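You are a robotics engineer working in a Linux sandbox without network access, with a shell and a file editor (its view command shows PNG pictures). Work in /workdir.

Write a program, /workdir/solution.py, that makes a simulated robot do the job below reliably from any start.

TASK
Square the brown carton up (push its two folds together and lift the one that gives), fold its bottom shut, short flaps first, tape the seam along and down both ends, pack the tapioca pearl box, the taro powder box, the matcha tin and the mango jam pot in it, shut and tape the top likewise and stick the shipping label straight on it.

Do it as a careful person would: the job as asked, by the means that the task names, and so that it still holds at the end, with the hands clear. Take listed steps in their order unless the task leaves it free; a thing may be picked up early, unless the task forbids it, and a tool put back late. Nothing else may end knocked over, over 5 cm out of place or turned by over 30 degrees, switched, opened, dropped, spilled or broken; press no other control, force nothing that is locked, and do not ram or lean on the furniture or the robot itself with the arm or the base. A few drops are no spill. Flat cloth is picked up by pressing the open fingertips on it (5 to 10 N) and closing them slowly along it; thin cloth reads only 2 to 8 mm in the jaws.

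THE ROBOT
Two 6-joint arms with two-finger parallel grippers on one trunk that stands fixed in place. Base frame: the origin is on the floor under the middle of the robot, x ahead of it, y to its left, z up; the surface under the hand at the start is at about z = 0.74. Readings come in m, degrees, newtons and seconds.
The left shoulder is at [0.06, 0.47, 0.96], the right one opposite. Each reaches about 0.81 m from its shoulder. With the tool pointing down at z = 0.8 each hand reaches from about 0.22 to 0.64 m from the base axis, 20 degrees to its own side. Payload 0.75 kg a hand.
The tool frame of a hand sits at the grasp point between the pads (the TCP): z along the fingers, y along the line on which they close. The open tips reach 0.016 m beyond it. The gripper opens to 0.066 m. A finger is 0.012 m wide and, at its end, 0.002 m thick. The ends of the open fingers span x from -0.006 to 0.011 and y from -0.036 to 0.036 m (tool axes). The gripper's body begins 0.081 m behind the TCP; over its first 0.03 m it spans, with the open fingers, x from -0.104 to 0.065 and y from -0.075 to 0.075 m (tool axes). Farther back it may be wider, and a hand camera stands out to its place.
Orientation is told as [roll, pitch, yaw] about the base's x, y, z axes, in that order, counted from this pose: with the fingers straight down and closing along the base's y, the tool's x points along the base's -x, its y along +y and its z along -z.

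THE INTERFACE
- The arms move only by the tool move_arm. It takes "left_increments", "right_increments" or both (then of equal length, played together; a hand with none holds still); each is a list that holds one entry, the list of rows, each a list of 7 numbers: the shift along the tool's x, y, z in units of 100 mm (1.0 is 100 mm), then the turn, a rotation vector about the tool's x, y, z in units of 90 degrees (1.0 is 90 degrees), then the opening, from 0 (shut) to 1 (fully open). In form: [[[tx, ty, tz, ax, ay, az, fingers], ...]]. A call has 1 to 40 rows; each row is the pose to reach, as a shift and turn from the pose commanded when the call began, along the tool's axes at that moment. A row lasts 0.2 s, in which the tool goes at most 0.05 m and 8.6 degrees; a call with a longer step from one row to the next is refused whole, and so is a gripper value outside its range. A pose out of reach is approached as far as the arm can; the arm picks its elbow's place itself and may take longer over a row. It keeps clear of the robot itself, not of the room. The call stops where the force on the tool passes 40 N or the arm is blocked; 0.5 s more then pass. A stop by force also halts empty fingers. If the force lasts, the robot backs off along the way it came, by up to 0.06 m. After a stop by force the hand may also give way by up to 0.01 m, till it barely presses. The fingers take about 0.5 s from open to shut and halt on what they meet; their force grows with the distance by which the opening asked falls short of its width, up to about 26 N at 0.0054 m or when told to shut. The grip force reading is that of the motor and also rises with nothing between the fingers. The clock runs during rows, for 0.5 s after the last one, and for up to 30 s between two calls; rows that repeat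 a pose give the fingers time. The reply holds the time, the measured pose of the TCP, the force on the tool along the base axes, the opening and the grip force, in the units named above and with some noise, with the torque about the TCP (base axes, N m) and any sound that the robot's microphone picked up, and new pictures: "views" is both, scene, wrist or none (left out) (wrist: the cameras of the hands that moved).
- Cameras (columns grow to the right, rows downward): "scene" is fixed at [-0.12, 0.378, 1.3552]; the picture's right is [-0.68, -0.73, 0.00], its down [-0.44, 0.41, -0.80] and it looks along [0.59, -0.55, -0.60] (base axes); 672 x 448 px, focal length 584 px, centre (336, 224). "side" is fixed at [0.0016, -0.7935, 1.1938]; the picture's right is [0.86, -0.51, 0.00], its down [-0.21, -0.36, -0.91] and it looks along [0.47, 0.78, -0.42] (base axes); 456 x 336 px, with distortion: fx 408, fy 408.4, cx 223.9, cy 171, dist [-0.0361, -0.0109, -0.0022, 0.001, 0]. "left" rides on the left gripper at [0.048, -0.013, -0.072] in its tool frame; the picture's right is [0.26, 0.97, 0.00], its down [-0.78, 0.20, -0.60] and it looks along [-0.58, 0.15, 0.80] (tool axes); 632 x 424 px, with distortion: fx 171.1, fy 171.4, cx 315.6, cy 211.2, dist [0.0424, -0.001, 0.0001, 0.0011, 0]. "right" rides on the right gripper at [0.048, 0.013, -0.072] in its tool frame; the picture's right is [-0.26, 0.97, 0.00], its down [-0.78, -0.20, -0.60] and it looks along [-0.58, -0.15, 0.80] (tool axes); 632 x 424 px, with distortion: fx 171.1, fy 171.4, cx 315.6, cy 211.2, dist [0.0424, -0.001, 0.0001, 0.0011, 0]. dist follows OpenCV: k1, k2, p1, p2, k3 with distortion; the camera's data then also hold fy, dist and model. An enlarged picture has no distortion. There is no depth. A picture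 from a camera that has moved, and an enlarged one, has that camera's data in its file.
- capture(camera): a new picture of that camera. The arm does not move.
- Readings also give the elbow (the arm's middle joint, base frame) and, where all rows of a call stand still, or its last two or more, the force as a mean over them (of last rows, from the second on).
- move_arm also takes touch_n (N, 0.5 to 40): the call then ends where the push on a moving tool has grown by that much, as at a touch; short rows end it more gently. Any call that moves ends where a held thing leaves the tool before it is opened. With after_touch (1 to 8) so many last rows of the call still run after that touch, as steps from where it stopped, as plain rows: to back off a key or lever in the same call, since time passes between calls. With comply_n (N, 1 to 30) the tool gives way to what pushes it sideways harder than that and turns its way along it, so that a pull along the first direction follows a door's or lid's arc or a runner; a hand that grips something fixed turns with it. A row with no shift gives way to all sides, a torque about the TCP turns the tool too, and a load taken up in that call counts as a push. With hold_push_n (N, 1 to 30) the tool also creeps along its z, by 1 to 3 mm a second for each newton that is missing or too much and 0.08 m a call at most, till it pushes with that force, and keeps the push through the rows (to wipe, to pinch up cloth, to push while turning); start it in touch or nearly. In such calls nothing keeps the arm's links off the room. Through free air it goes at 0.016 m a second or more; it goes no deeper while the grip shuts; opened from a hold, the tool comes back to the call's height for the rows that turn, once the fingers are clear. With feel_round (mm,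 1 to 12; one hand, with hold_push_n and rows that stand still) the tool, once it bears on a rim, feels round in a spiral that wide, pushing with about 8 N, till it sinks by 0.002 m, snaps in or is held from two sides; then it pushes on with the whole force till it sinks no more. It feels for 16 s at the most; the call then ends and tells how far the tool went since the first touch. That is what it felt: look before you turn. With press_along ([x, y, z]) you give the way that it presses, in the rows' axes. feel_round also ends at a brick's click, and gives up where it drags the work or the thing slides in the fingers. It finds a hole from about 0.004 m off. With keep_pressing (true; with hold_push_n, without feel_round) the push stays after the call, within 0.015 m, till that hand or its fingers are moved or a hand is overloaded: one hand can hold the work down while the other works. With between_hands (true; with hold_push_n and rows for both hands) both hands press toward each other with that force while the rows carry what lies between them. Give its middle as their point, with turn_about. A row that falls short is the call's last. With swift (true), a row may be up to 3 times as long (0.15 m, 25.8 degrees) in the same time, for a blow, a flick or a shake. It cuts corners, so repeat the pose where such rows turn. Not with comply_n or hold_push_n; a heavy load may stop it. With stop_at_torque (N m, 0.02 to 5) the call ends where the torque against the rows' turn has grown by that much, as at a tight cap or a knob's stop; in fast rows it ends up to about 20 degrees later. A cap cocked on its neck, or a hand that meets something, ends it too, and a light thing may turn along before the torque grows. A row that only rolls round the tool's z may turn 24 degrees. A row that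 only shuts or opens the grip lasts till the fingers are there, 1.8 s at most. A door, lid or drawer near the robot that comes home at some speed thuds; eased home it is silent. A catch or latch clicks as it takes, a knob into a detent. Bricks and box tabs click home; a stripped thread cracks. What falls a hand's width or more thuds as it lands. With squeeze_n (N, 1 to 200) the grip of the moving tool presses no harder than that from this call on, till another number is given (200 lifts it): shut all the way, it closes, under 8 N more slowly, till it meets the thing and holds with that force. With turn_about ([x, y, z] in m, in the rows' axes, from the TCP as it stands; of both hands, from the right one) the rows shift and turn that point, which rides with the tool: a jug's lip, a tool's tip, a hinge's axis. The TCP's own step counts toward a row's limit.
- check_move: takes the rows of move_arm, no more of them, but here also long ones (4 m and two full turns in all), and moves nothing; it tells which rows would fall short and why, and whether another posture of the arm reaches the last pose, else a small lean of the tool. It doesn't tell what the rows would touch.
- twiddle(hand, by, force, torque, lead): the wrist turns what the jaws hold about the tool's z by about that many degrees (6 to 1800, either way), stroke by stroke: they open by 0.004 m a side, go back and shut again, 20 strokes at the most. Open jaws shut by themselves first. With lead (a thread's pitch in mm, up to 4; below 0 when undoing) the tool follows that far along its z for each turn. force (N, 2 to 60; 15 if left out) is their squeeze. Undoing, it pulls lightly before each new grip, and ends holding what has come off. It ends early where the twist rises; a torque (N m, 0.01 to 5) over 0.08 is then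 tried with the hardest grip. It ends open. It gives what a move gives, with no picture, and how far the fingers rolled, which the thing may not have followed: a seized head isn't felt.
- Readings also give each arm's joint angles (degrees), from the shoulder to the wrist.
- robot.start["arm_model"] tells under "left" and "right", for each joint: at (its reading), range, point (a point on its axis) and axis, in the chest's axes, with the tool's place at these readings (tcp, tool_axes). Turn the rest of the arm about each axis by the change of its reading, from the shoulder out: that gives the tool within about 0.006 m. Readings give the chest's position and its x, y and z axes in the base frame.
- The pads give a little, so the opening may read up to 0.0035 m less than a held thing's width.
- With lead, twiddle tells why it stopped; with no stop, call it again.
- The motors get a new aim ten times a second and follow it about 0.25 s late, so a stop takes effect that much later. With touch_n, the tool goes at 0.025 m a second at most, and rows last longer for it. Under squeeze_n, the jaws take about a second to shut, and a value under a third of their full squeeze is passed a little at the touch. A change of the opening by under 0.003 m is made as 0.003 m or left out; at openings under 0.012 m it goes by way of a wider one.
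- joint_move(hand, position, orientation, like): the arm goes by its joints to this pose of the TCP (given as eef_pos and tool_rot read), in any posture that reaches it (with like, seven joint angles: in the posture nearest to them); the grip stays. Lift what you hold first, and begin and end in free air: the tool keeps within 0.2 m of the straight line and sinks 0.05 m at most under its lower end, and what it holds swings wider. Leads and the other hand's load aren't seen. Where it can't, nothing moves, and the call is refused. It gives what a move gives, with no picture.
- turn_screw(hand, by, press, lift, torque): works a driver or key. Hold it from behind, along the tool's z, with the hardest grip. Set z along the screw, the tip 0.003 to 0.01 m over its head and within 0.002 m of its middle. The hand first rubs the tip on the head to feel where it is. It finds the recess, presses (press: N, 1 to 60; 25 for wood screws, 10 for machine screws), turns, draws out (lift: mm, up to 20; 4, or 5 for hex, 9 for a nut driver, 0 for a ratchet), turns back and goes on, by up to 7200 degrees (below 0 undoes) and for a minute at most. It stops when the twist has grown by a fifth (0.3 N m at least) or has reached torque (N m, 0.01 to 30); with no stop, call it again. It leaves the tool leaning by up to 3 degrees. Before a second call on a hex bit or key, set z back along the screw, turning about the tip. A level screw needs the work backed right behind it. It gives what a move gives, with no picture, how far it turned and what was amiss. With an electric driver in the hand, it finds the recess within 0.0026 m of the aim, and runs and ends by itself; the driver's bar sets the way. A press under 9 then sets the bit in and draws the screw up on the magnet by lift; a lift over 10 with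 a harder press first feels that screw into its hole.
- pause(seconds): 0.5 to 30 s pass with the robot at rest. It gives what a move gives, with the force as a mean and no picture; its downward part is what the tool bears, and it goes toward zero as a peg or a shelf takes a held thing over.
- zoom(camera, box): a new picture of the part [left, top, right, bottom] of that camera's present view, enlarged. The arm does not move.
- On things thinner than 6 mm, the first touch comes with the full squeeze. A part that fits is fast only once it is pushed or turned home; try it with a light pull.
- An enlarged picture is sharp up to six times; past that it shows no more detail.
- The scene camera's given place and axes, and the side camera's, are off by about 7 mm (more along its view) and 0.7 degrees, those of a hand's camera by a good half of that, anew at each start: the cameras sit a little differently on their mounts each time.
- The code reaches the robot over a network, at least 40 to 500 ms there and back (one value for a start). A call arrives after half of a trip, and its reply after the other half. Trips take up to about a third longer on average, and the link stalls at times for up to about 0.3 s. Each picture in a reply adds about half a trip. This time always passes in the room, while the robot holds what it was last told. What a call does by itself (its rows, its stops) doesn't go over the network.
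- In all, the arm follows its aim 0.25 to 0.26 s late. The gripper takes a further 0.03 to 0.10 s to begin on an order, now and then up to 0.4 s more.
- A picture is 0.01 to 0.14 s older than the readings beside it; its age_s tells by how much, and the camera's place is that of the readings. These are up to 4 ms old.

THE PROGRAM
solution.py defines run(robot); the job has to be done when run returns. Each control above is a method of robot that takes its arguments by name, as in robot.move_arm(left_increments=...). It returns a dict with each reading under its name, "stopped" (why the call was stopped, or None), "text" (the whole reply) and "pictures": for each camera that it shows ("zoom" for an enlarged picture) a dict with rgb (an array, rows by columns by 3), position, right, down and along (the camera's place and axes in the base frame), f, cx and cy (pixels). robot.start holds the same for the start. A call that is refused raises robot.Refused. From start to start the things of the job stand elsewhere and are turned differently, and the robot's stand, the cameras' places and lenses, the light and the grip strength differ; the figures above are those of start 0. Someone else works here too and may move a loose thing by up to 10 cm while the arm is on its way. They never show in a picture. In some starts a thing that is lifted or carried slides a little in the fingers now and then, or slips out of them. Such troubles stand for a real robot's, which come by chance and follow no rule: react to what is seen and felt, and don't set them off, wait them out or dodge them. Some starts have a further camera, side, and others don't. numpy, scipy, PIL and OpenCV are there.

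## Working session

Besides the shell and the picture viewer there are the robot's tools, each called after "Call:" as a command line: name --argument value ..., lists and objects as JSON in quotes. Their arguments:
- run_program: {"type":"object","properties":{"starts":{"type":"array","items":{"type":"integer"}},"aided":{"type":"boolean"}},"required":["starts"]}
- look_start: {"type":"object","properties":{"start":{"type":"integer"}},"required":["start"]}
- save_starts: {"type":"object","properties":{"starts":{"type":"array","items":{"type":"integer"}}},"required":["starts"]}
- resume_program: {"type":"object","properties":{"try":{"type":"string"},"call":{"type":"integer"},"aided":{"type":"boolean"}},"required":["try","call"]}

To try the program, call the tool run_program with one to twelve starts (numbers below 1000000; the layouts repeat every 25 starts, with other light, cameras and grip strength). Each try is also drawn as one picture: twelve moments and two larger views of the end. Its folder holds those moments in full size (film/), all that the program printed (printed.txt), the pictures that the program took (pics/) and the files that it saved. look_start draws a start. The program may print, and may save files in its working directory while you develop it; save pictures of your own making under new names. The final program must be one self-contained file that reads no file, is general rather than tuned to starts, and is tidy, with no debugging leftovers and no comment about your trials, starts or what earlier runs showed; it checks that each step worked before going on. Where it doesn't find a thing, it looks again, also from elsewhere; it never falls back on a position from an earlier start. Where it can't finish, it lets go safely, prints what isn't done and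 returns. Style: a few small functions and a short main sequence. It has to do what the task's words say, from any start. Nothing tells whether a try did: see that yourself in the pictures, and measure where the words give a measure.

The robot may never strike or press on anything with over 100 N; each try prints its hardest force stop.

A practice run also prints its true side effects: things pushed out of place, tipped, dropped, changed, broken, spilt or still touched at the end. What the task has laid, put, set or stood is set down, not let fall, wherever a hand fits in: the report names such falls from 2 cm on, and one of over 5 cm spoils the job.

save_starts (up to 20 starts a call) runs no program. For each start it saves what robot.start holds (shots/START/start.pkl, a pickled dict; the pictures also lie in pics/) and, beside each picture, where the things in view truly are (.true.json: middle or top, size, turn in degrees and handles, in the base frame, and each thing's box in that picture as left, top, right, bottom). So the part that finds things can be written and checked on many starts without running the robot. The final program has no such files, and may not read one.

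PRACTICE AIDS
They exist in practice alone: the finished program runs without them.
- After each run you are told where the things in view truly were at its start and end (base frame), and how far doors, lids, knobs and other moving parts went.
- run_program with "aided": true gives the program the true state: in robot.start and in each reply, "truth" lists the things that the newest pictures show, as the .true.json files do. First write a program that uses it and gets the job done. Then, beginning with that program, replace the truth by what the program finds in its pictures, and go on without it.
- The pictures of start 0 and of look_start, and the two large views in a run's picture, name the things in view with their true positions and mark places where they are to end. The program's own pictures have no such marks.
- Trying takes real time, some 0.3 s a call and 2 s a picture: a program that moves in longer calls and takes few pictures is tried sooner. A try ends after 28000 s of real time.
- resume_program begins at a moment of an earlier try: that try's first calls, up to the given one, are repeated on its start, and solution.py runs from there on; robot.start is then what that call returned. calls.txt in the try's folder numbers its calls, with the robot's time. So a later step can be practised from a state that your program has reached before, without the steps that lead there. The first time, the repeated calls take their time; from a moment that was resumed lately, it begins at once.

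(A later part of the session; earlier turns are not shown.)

View /workdir/tmp/m1.png

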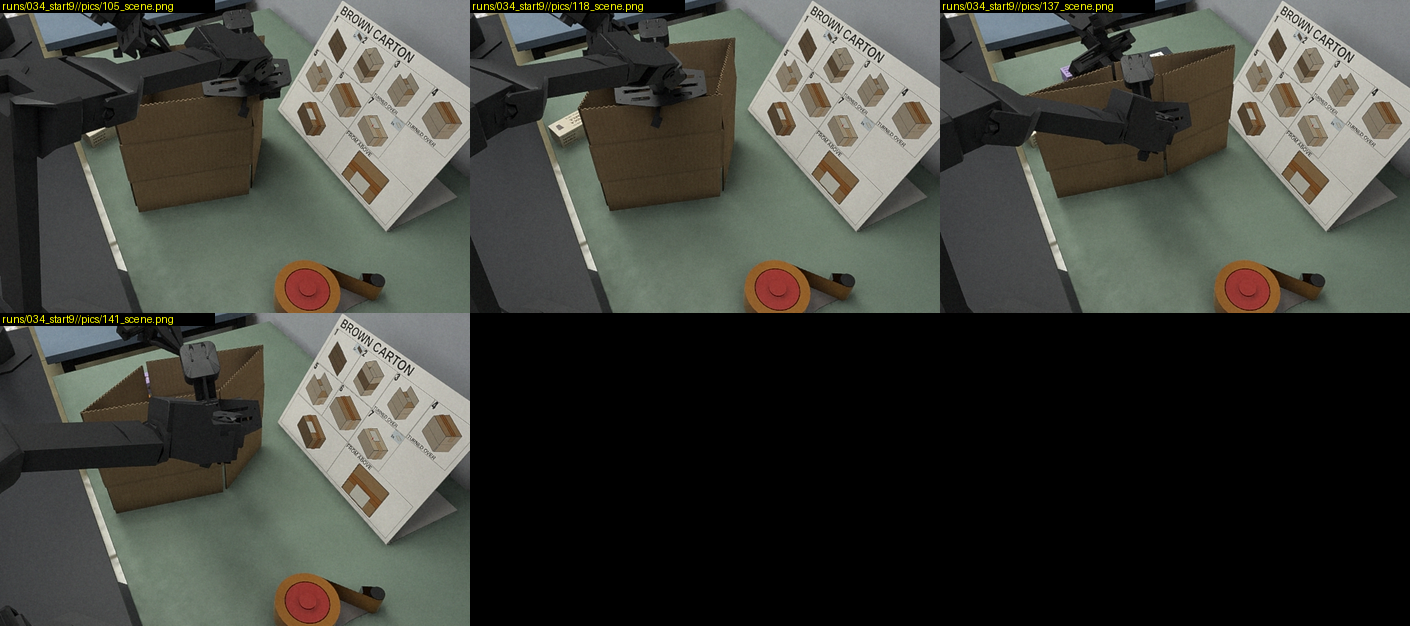

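```bash
cd /workdir; cat src/a_motion.py; cat src/b_camera.py; cat src/z_dev.py; cat tools/mk.sh tools/last.sh
```

```text
import cv2
import numpy as np
from scipy.ndimage import map_coordinates
from scipy.optimize import least_squares
from scipy.spatial.transform import Rotation

X, Y, Z = np.eye(3)
TABLE = 0.74
DOWN = np.diag([-1.0, 1.0, -1.0])       # fingers straight down, closing along y
TIP = 0.016                             # from the grasp point to the fingertips
OPEN = 0.066


class Failed(Exception):
    """A step did not work."""


# ---------------------------------------------------------------- geometry

def vec(*v):
    return np.array(v, float)


def unit(v):
    return np.asarray(v, float) / np.linalg.norm(v)


def wrap(degrees, period=360):
    return (degrees + period / 2) % period - period / 2


def turn(axis, degrees):
    a = np.radians(degrees)
    k = np.array([[0, -axis[2], axis[1]], [axis[2], 0, -axis[0]], [-axis[1], axis[0], 0]])
    return np.eye(3) + np.sin(a) * k + (1 - np.cos(a)) * k @ k


def rotvec(rot):
    return Rotation.from_matrix(rot).as_rotvec()


def rotmat(v):
    return Rotation.from_rotvec(v).as_matrix()


def heading(v):
    return np.degrees(np.arctan2(v[1], v[0]))


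def level(azimuth):
    return turn(Z, azimuth)[:, 0]


def tool(azimuth, lean=0.0, roll=0.0):
    """Fingers leaning from straight down toward an azimuth; at roll 0 the camera is underneath."""
    return turn(Z, azimuth) @ turn(Y, -lean) @ DOWN @ turn(Z, roll)


def between(starts, ends, step):
    """Even steps from each start pose to its end pose; a radian of turn counts as 0.25 m."""
    legs = [(p0, r0, p1 - p0, rotvec(r1 @ r0.T)) for (p0, r0), (p1, r1) in zip(starts, ends)]
    length = max(max(np.linalg.norm(shift), 0.25 * np.linalg.norm(spin)) for *_, shift, spin in legs)
    count = max(1, int(np.ceil(length / step)))
    return [[(pos + t * shift, rotmat(t * spin) @ rot) for pos, rot, shift, spin in legs]
            for t in np.arange(1, count + 1) / count]


# ---------------------------------------------------------------- arms

SHOULDER = {'left': vec(0.06, 0.47, 0.96), 'right': vec(0.06, -0.47, 0.96)}
UPPER, KINK, FORE, HAND = 0.3059, 11.31, 0.3, 0.1997
LIMITS = np.array([[-175, 175], [-104, 70], [20, 178], [-175, 175], [5, 126], [-175, 175]])
FLANGE = np.array([[0, 0, 1], [0, 1, 0], [-1, 0, 0.0]])
DROOP = vec(0, 0.15, 0.09, 0.2, 0.2, 0)             # degrees per N m of the arm's weight
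STIFFNESS = vec(1.2, 5.5, 5.5, 1.2, 1.2, 0.15)       # N m per degree
FRICTION = vec(0.14, 0.8, 0.5, 0.3, 0.3, 0.2)       # degrees by which a joint stops short
LEVERS = np.radians([0.3, 0.3, 0.25, 0.15, 0.15, 0.15])     # metres of travel per degree, roughly
GRIPPER = [(0, -0.055, -0.085, 0.026), (0, 0, -0.09, 0.034), (0, 0.055, -0.085, 0.026), (0.05, 0, -0.075, 0.022),
           (-0.085, 0, -0.105, 0.032), (-0.045, 0, -0.125, 0.025), (0, 0, -0.14, 0.036)]
FINGER = [(0.002, 0.009, 0.007), (0.007, -0.012, 0.012), (0.015, -0.042, 0.02)]


def chain(side, q):
    """Forward kinematics: points and axes of the joints, and the tool's position and axes."""
    s = -1 if side == 'left' else 1
    waist = turn(Z, s * q[0])
    elbow = SHOULDER[side] + UPPER * (waist @ turn(Y, q[1] + KINK))[:, 2]
    fore = waist @ turn(Y, q[1] + q[2] - 90) @ turn(X, s * q[3])
    wrist = elbow + FORE * fore[:, 0]
    hand = fore @ turn(Y, q[4]) @ turn(X, s * q[5])
    points = np.array([SHOULDER[side], SHOULDER[side], elbow, wrist, wrist, wrist])
    axes = np.array([s * Z, waist[:, 1], waist[:, 1], s * fore[:, 0], fore[:, 1], s * hand[:, 0]])
    return points, axes, wrist + HAND * hand[:, 0], hand @ FLANGE


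def posture(side, pos, rot):
    """Inverse kinematics, with the arm stretched if the pose is too far."""
    s = -1 if side == 'left' else 1
    w = pos - HAND * rot[:, 2] - SHOULDER[side]
    d = np.clip(np.linalg.norm(w), 0.02, UPPER + FORE)
    lift = np.arccos(min(1, (UPPER ** 2 + d * d - FORE ** 2) / (2 * UPPER * d)))
    q1 = np.degrees(np.arctan2(np.hypot(w[0], w[1]), w[2]) - lift) - KINK
    q2 = np.degrees(np.arccos(min(1, (d * d - UPPER ** 2 - FORE ** 2) / (2 * UPPER * FORE)))) + KINK
    m = (turn(Z, heading(w)) @ turn(Y, q1 + q2 - 90)).T @ rot @ FLANGE.T
    q3, q4, q5 = np.degrees([np.arctan2(m[1, 0], -m[2, 0]), np.arccos(np.clip(m[0, 0], -1, 1)),
                             np.arctan2(m[0, 1], m[0, 2])])
    return vec(s * heading(w), q1, q2, s * q3, q4, s * q5)


def margin(q):
    """Degrees left to the nearest end of a joint's range."""
    return min((q - LIMITS[:, 0]).min(), (LIMITS[:, 1] - q).min())


def weight_torques(side, q):
    points, axes, _, rot = chain(side, q)
    shoulder, elbow, wrist = points[1:4]
    masses = [(0.8, 0.3 * shoulder + 0.7 * elbow, 1), (0.73, 0.38 * elbow + 0.62 * wrist, 2),
              (0.87, wrist + 0.1 * rot[:, 2] - 0.017 * rot[:, 0], 5)]
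    return sum((np.cross(c - points, -9.8 * m * Z) * axes).sum(1) * (np.arange(6) <= last)
               for m, c, last in masses)


def balls(side, q, width, load=()):
    """The forearm, the hand and its load as balls: rows of x, y, z, radius."""
    points, _, pos, rot = chain(side, q)
    fingers = [(0, s * (width / 2 + out), z, r) for s in (-1, 1) for out, z, r in FINGER]
    hand = np.array(GRIPPER + fingers + list(load))
    hand[:, :3] = pos + hand[:, :3] @ rot.T
    return np.vstack([hand, np.column_stack([np.linspace(points[2], points[3], 7), np.full(7, 0.04)])])


def box(centre, axes, size):
    return np.asarray(centre, float), axes, np.asarray(size) / 2


FIXTURES = [box((0.5, 0, TABLE - 0.1), np.eye(3), (2, 3, 0.2)),         # the table
            box((0, 0, 0.66), np.eye(3), (0.34, 1.24, 0.38))]           # the robot's stand


class Room:
    """Boxes and balls to keep clear of."""

    def __init__(self, boxes, others):
        self.centres, self.axes, self.halves = map(np.array, zip(*boxes))
        self.others = others

    def clearance(self, own):
        over = np.abs(np.einsum('bkj,kji->bki', own[:, None, :3] - self.centres, self.axes)) - self.halves
        to_boxes = np.linalg.norm(np.maximum(over, 0), axis=2) + np.minimum(over.max(2), 0)
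        to_others = np.linalg.norm(own[:, None, :3] - self.others[:, :3], axis=2) - self.others[:, 3]
        return (np.minimum(to_boxes.min(1), to_others.min(1)) - own[:, 3]).min()


def route(clearance, start, goal):
    """Joint angles along a short way that keeps clear, by way of up to two random postures."""
    def steps(corners):
        return np.vstack([np.linspace(a, b, 2 + int(np.abs(b - a) @ LEVERS / 0.035))[1:]
                          for a, b in zip(corners, corners[1:])])

    def free(way):
        ends = [(start, clearance(start)), (goal, clearance(goal))]
        return all(clearance(q) > min(0.03, *(c - 0.003 + 0.15 * np.abs(q - end) @ LEVERS for end, c in ends))
                   for q in way[random.permutation(len(way))])

    if margin(goal) < 0:
        raise Failed('a pose is out of reach')
    random = np.random.default_rng(0)
    if free(steps([start, goal])):
        return steps([start, goal])
    for spread in (8, 14, 20, 30, 45):
        ways = []
        for count in (1, 2) * 120:
            vias = [start + (goal - start) * t + spread * (random.normal(size=6) - vec(0, 0.7, 0.3, 0, 0, 0))
                    for t in np.sort(random.random(count))]
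            if min(map(margin, vias)) > 8:
                ways.append(steps([start, *vias, goal]))
        for way in sorted(ways, key=len):
            if free(way):
                return way
    raise Failed('there is no free way for an arm')


class Arm:
    """One arm. Its poses are true poses: the joints' offsets, droop and friction are allowed for."""

    def __init__(self, side, reading):
        self.side = side
        self.offset = np.zeros(6)           # true minus read joint angles
        self.mount = np.zeros(6)            # true minus given camera pose, in the tool's axes
        self.slack = np.zeros(6)            # the way in which each joint moved last
        self.load = []                      # balls round the thing in the hand
        self.read(reading)
        self.grip = 1.0
        self.restart()

    def read(self, reading):
        self.q = np.delete(reading[self.side + '_joint angles'], 2)
        self.width = reading[self.side + '_width']
        self.force = np.array(reading[self.side + '_wrist_force'])

    def pose(self):
        return chain(self.side, self.q + self.offset)[2:]

    def restart(self):
        """Go on from where the arm is."""
        self.push = np.zeros(3)             # the force that the fingertips are to exert
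        self.aim = self.pose()
        self.aim_q = self.q + self.offset
        self.sent = self.command(self.aim_q)

    def command(self, q):
        points, axes, pos, rot = chain(self.side, q)
        torques = (np.cross(pos + TIP * rot[:, 2] - points, self.push) * axes).sum(1)
        motor = (q - self.offset - DROOP * weight_torques(self.side, q) + FRICTION * self.slack
                 + torques / STIFFNESS)
        return chain(self.side, motor)[2:]

    def advance(self, pos, rot):
        """Make a pose the aim and give the command that leads there."""
        q = posture(self.side, pos, rot)
        self.slack = np.clip(self.slack + wrap(q - self.aim_q) / 0.4, -1, 1)
        self.aim, self.aim_q = (pos, rot), q
        return self.command(q)


class Rig:
    """The robot: moves its arms and takes pictures."""

    def __init__(self, robot):
        self.robot = robot
        self.left, self.right = Arm('left', robot.start), Arm('right', robot.start)
        self.things = {}                    # name: boxes that the arms keep clear of

    def call(self, name, **arguments):
        reply = getattr(self.robot, name)(**arguments)
        if 'left_width' in reply:
            self.left.read(reply)
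            self.right.read(reply)
        return reply

    def other(self, arm):
        return self.left if arm is self.right else self.right

    def travel(self, arm, pos, rot, grip=None, **options):
        """Go through free air, round the things that are known."""
        other = self.other(arm)
        room = Room(FIXTURES + sum(self.things.values(), []), balls(other.side, other.aim_q, other.width))
        way = route(lambda q: room.clearance(balls(arm.side, q, max(arm.width, OPEN * (grip or 0)), arm.load)),
                    arm.aim_q, posture(arm.side, pos, rot))
        return self.move({arm: [(*chain(arm.side, q)[2:], grip) for q in way]}, step=0.035, **options)

    def move(self, paths, step=0.025, **options):
        """Follow {arm: [(position, axes, opening), ...]}; None keeps a value. Gives the last reply."""
        arms = list(paths)
        rows = [[arm.sent + (arm.grip,) for arm in arms]]
        for goals in zip(*paths.values()):
            ends = []
            for arm, (pos, rot, grip) in zip(arms, goals):
                ends.append((arm.aim[0] if pos is None else pos, arm.aim[1] if rot is None else rot))
                arm.grip = arm.grip if grip is None else grip
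            for poses in between([arm.aim for arm in arms], ends, step):
                commands = [arm.advance(*pose) for arm, pose in zip(arms, poses)]
                rows += [[pose + (arm.grip,) for arm, pose in zip(arms, part)]
                         for part in between([row[:2] for row in rows[-1]], commands, 0.035)]
        for first in range(1, len(rows), 40):
            increments = {}
            for arm, part in zip(arms, zip(*rows[first:first + 40])):
                pos, rot = arm.sent
                increments[arm.side + '_increments'] = [[
                    [*(rot.T @ (p - pos) * 10).tolist(), *(rotvec(rot.T @ r) * 2 / np.pi).tolist(), float(g)]
                    for p, r, g in part]]
                arm.sent = part[-1][:2]
            reply = self.call('move_arm', **increments, **options)
            if reply['stopped'] or 'short by' in reply['text']:
                for arm in arms:
                    arm.restart()
                break
        return reply

    def go(self, arm, pos=None, rot=None, grip=None, **options):
        return self.move({arm: [(pos, rot, grip)]}, **options)


# ---------------------------------------------------------------- cameras

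def project(cam, points):
    d = np.asarray(points) - cam['position']
    depth = np.maximum(d @ cam['along'], 1e-3)
    x, y = d @ cam['right'] / depth, d @ cam['down'] / depth
    if 'dist' in cam:
        k1, k2, p1, p2, _ = cam['dist']
        r2 = np.minimum(x * x + y * y, 8)
        scale = 1 + k1 * r2 + k2 * r2 * r2
        x, y = (x * scale + 2 * p1 * x * y + p2 * (r2 + 2 * x * x),
                y * scale + p1 * (r2 + 2 * y * y) + 2 * p2 * x * y)
    return np.stack([cam['f'] * x + cam['cx'], cam.get('fy', cam['f']) * y + cam['cy']], -1)


# ---- DEV
import pickle, traceback, os
np.set_printoptions(precision=4, suppress=True, linewidth=200)
LOG=[]; _out=[]; TRUTH={}; STATES={}
def log(*a): _out.append(' '.join(str(v) for v in a))
_call=Rig.call
def _note(r):
    for t in r.get('truth') or []: TRUTH[t['name'].replace('brown carton ','')]=t
def _devcall(self,name,**k):
    r=_call(self,name,**k); _note(r); self.n=getattr(self,'n',0)+1
    LOG.append(dict(n=self.n,name=name,args=k,reply={a:b for a,b in r.items() if a!='pictures'},arms={a.side:dict(a.__dict__) for a in(self.left,self.right)},things=dict(self.things)))
    if r.get('stopped'): log(f'[{self.n}] STOP',r['stopped'][:150])
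    for l in r['text'].split('\n'):
        if ':' not in l or any(w in l for w in('sound','heard','short','held','left the')):
            if name not in('zoom','capture') and l!=r.get('stopped'): log(f'[{self.n}] TEXT',l[:200])
    return r
Rig.call=_devcall
def show(rig,tag,*arms):
    for a in arms:
        p,R=a.pose()
        log(f'[{rig.n}] {tag} {a.side[0]}',np.round(p,3),'err',np.round((p-a.aim[0])*1e3).astype(int),np.round(np.degrees(rotvec(R@a.aim[1].T)),1),'F',a.force,'w',a.width,'q',np.round(a.q).astype(int))
def angles(tag="",keys=None):
    log('   ',tag,' '.join(''.join(w[0] for w in k.split())+f"={t['now']:.1f}" for k,t in sorted(TRUTH.items()) if 'now' in t and abs(t['now'])>1.6 and k not in('left wall','back wall')),'| C',TRUTH['brown carton']['centre'],TRUTH['brown carton']['yaw'],TRUTH['brown carton']['tilt'])
def snap(rig,cam='scene'): return rig.call('capture',camera=cam)
def resume(rig,run,n):
    L=[e for e in pickle.load(open(f'/workdir/runs/{run}/log.pkl','rb')) if e['n']<=n]
    for a in(rig.left,rig.right): a.__dict__.update(L[-1]['arms'][a.side])
    rig.things=L[-1].get('things',{})
    for e in L: _note(e['reply'])
    LOG.extend(L); rig.n=n
CAL={9:dict(right=[-0.5,0.2,0.2,1.7,-0.3,-0.8],left=[0.9,0.6,-0.5,-3,0.2,3]),3:dict(right=[0,0,.7,.7,-1.5,-4.3],left=[.6,.9,-.6,-3.1,.9,.2])}
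def usecal(rig,s):
    for a in(rig.left,rig.right): a.offset=np.array(CAL[s][a.side],float); a.restart()
def run(robot):
    rig=Rig(robot); rig.n=0; _note(robot.start)
    try: main(rig)
    except Exception: log(traceback.format_exc())
    finally:
        pickle.dump(LOG,open('log.pkl','wb')); open('out.txt','w').write('\n'.join(_out)+'\n')
def zoomat(rig,cam,P,half,pic=None):
    pic=pic or snap(rig,cam)['pictures'][cam]
    H,W=pic['rgb'].shape[:2]; u,v=project(pic,P); hv=half*H/W
    l=np.clip(u-half,0,W-2*half); t=np.clip(v-hv,0,H-2*hv)
    rig.call('zoom',camera=cam,box=[int(x) for x in(l,t,l+2*half,t+2*hv)]); return pic
def carton():
    c=vec(*TRUTH['brown carton']['centre']); c[2]=TABLE
    u=level(TRUTH['brown carton']['yaw']); return c,u,np.cross(Z,u)
tip=lambda p,Rm:p-Rm[:,2]*TIP
def low(Rm,w=.034): return Rm[:,1]*(-np.sign(Rm[2,1]))*w
def frame(z,y):
    z=unit(z); y=unit(y-z*(y@z)); return np.column_stack([np.cross(y,z),y,z])
def trace(side,poses):
    out=[poses[0]]
    for a,b in zip(poses,poses[1:]): out+=[p[0] for p in between([a[:2]],[b[:2]],.03)]
    return np.array([posture(side,*p[:2]) for p in out])
def score(side,poses,verbose=True):
    t=trace(side,poses); m=min(margin(q) for q in t)
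    if verbose: log('plan',side,round(m),'min',t.min(0).round(),'max',t.max(0).round(),'step',np.abs(np.diff(t,axis=0)).max(initial=0).round())
    return m
def truebox(t):
    return box(t['centre'],turn(Z,t['yaw']),t['size'])
def goods(rig):
    for k in('tapioca pearl box','taro powder box','matcha tin','mango jam pot','label feeder'):
        if k in TRUTH: rig.things[k]=[truebox(TRUTH[k])]
    rig.things['board']=[box((.85,-.1,.9),np.eye(3),(.3,.6,.4))]
def standing():
    t=TRUTH; c=(vec(*t['brown carton']['centre'])+vec(*t['back wall']['centre']))/2; c[2]=TABLE
    u=level(t['brown carton']['yaw']); return c,u
def flap(name):
    t=TRUTH[name]; c,u=standing(); h=vec(*t['pivot']); e=unit(vec(*t['axis'][:2],0)); n=np.cross(e,Z)
    if (c-h)@n<0: n=-n
    return h,n,t['now']
#!/bin/bash
cd /workdir; cat src/[a-y]_*.py src/z_dev.py "$@" > solution.py; python3 -m py_compile solution.py
#!/bin/bash
# prints out.txt of the last run and makes a montage of its pictures
cd /workdir; d=$(ls -dt runs/*/ | head -1); echo $d; cat $d/out.txt
f=$(ls $d/pics/*.png | grep -v '/000_'); [ -n "$f" ] && python3 tools/mont.py tmp/m1.png ${1:-3} ${2:-0.9} $f
```

```bash
cd /workdir; cat exp/e12.py; cat exp/e10.py; cat exp/e8.py; cat exp/e6.py
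```

```text
HINGE=.1865
def short_flap(rig,c,a,end,top=150):
    R=rig.right; b=np.cross(Z,a); n=-end*a; h=c+end*.12*a+(HINGE-.0035)*Z; e=np.cross(Z,n)
    R0=tool(heading(b),28)
    def pinch(k,r=.066):
        T=turn(e,k); return h-.02*b+T@(r*Z-.002*n),T@R0
    def press(k,lean,w=OPEN,r=.053):
        Rm=turn(e,lean)@R0; out=np.sign(Rm[:,1]@-n)
        return h-.0125*b+turn(e,k)@(r*Z-.0037*n)-Rm[:,1]*out*w/2-Rm[:,2]*TIP,Rm,w/OPEN
    rig.travel(R,*pinch(0,.12),grip=1)
    rig.go(R,*pinch(0),step=.012); rig.go(R,grip=0); angles('pinched')
    rig.move({R:[(*pinch(j),None) for j in np.linspace(0,30,6)[1:]]},step=.015); angles(30); show(rig,'',rig.left,R)
    rig.move({R:[press(30+k,30-2*k,.004+k*.0077) for k in range(1,9)]},step=.008); angles('opened')
    rig.move({R:[press(k,np.interp(k,[38,60],[14,0])) for k in np.linspace(45,top,12)]},step=.012); angles(top); show(rig,'',rig.left,R); snap(rig)
    rig.call('pause',seconds=12)
    rig.move({R:[press(k,0) for k in np.linspace(top,70,6)[1:]]}); rig.go(R,R.aim[0]+.1*Z); angles('free')
def long_flaps(rig,c,a):
    L,R=rig.left,rig.right; b=np.cross(Z,a)
    def at(s,k,gap=.0037,r=.055):
        n=-s*b; Rm=tool(heading(n)+(35 if s>0 else 0),np.interp(k,[0,90],[62,55]))
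        return tip(c-.02*a+s*.085*b+HINGE*Z+turn(np.cross(Z,n),k)@(r*Z-gap*n),Rm),Rm,float(s<0)
    for arm,s in((L,1),(R,-1)):
        score(arm.side,[at(s,0,.04),at(s,45),at(s,90)]); rig.travel(arm,*at(s,0,.04))
    prev=0
    for k in(0,15,30,60,90,105):
        rig.move({arm:[at(s,j) for j in np.linspace(prev,k,int((k-prev)/6)+2)[1:]] for arm,s in((L,1),(R,-1))},step=.01); angles(k); show(rig,'',L,R); prev=k
    snap(rig); rig.call('pause',seconds=15)
    rig.move({arm:[at(s,j) for j in(80,60,40)]+[at(s,40,.05)] for arm,s in((L,1),(R,-1))}); angles('free'); snap(rig)
def main(rig):
    resume(rig,'032_start9',65); L,R=rig.left,rig.right
    a=-level(TRUTH['brown carton']['yaw']); b=np.cross(Z,a); c=vec(*TRUTH['brown carton']['centre'][:2],TABLE)-.08675*b
    goods(rig); rig.things['carton']=[box(c+.1365*Z,turn(Z,heading(a)),(.27,.18,.273))]
    RL=tool(heading(a),45); p=c+.08675*b-.075*a+(HINGE+.068)*Z
    rig.travel(L,p-.06*RL[:,2],RL,grip=.6); rig.go(L,p,step=.012); rig.go(L,grip=0); L.push=-4*Z; rig.go(L); show(rig,'hold',L)
    short_flap(rig,c,a,1); short_flap(rig,c,a,-1)
    L.push=0*Z; rig.go(L); rig.go(L,grip=.6); rig.go(L,p-.06*RL[:,2])
    a=-level(TRUTH['brown carton']['yaw']); c,_=standing()
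    long_flaps(rig,c,a)
def main(rig):
    resume(rig,'027_start9',57); L,R=rig.left,rig.right
    c,u,v=carton(); g,R0=R.aim
    P=[]
    for a in range(0,91,10):
        s,k=np.sin(np.radians(a)),np.cos(np.radians(a))
        p=g-.02*v+.13*(1-k)*v+.04*u*a/90; p[2]=TABLE+.2465*s+.175*k+.015
        P.append((p,turn(-u,a)@R0))
    T2=turn(Z,165-360-heading(u))@turn(-u,90); c2=vec(.42,-.14,TABLE); g2=c2+T2@Z*.087+(.1365+.11)*Z
    P+=[(g2+.02*Z,T2@R0),(g2,T2@R0)]
    go=lambda i,j,**k:rig.move({R:[(*p,None) for p in P[i:j]]},**k)
    for i,j in((0,1),(1,4),(4,7),(7,10),(10,11),(11,12)):
        go(i,j,step=.015); angles(i)
    show(rig,'down',R); snap(rig); angles(); log(TRUTH['inside'])
    # the left hand folds the near short flap
    t=TRUTH['right bottom flap']; log(t); h=vec(*t['pivot']); u=level(TRUTH['brown carton']['yaw'])
    th=TRUTH['right wall']['now']; n=-turn(Z,90-th)@u; log(n)
    goods(rig); rig.things['carton']=[box(vec(*TRUTH['inside']['top'][:2],.876),turn(Z,heading(u)),(.28,.18,.273))]
    RL=tool(-35,45); side=np.cross(Z,n)*.03
    def at(a,r=.07): a=np.radians(a); return tip(h+side+r*(np.cos(a)*Z+np.sin(a)*n)+.004*(np.sin(a)*Z-np.cos(a)*n),RL)
    rig.travel(L,at(0)-.04*n,RL,grip=0)
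    prev=0
    for a in(0,10,30,0,60,0,90,20,120,40):
        rig.move({L:[(at(k),None,None) for k in np.linspace(prev,a,int(abs(a-prev)/8)+2)[1:]]},step=.01); prev=a; angles(a); show(rig,'',L)
        if a in(90,120): snap(rig)
def main(rig):
    resume(rig,'018_start9',7); L,R=rig.left,rig.right
    c,u,v=carton()
    rf=c+.29*u-.03*v
    RR=tool(heading(-u),15)
    rig.swing(R,tip(rf+.02*u+.1*Z,RR),RR)
    RL=frame(.68*v+.2*u-.7*Z,v)
    e=c+.0*u-.1345*v
    rig.go(L,grip=0)
    rig.swing(L,tip(e+.08*Z,RL),RL)
    rig.go(L,tip(e-.002*v+.007*Z,RL),step=.01); show(rig,'pre',L)
    rig.go(L,tip(e+.002*v+.007*Z,RL),step=.002)
    L.push=-18*Z; rig.go(L,tip(e+.002*v+.005*Z,RL)); show(rig,'pin',L)
    zoomat(rig,'left',e,60); angles()
    rig.go(R,tip(rf+.02*u+.003*Z,RR),step=.012)
    rig.go(R,tip(rf+.001*u+.003*Z,RR),step=.004); R.push=-11*u; rig.go(R); show(rig,'in',R); snap(rig); angles()
    p0=R.aim[0]
    for a in(10,20,30,45,60,75,90,105):
        a_=np.radians(a); r=.17-.02*np.clip((a-15)/30,0,1); R.push=-11*u*np.clip((65-a)/40,0,1)
        rig.go(R,p0+r*np.sin(a_)*Z-.17*(1-np.cos(a_))*u,step=.008); show(rig,f'up{a}',L,R); snap(rig); angles()
    rig.go(R,R.aim[0]+.08*u,step=.008); snap(rig); angles()
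    rig.call('pause',seconds=10); snap(rig); angles()
def carton():
    c=vec(*TRUTH['brown carton']['centre']); c[2]=TABLE
    u=level(TRUTH['brown carton']['yaw']); return c,u,np.cross(Z,u)
tip=lambda p,Rm:p-Rm[:,2]*TIP
def main(rig):
    usecal(rig,9); L,R=rig.left,rig.right
    c,u,v=carton()
    RR=tool(0,0); m=c-.085*Y
    rig.swing(R,tip(m+.08*Z,RR),RR); rig.go(R,tip(m+.013*Z,RR),step=.012)
    R.push=-4*Z; rig.go(R,tip(m+.008*Z,RR)); show(rig,'press',R)
    rig.go(R,tip(m+.008*Z+.08*X+.015*Y,RR),step=.01); show(rig,'drag',R); snap(rig); angles()
    R.push=0*Z; rig.go(R,tip(m+.1*Z+.08*X+.015*Y,RR)); snap(rig); angles()
    c,u,v=carton()
    RR=tool(20,47,90); lo=RR[:,1]*(-np.sign(RR[2,1]))*.034
    e=c+.09*u-.1365*v
    rig.swing(R,tip(e-.015*v+.1*Z,RR)-lo,RR)
    RL=tool(-90,35); h=c-.105*u
    rig.swing(L,tip(h+.1*Z,RL),RL); rig.go(L,tip(h+.012*Z,RL),step=.012); L.push=-12*Z; rig.go(L,tip(h+.009*Z,RL)); show(rig,'hold',L)
    rig.go(R,tip(e-.015*v+.006*Z,RR)-lo,step=.01); show(rig,'pre',R)
    w=level(20)
    for d in(0,.01,.02,.04,.06,.08,.1):
        rig.go(R,tip(e+d*w+.006*Z,RR)-lo,step=.005); show(rig,f'in{d}',R); snap(rig,'right' if d in(.01,.04) else 'scene'); angles()
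    rig.go(R,tip(e-.02*w+.008*Z,RR)-lo,step=.01); snap(rig); angles()
```

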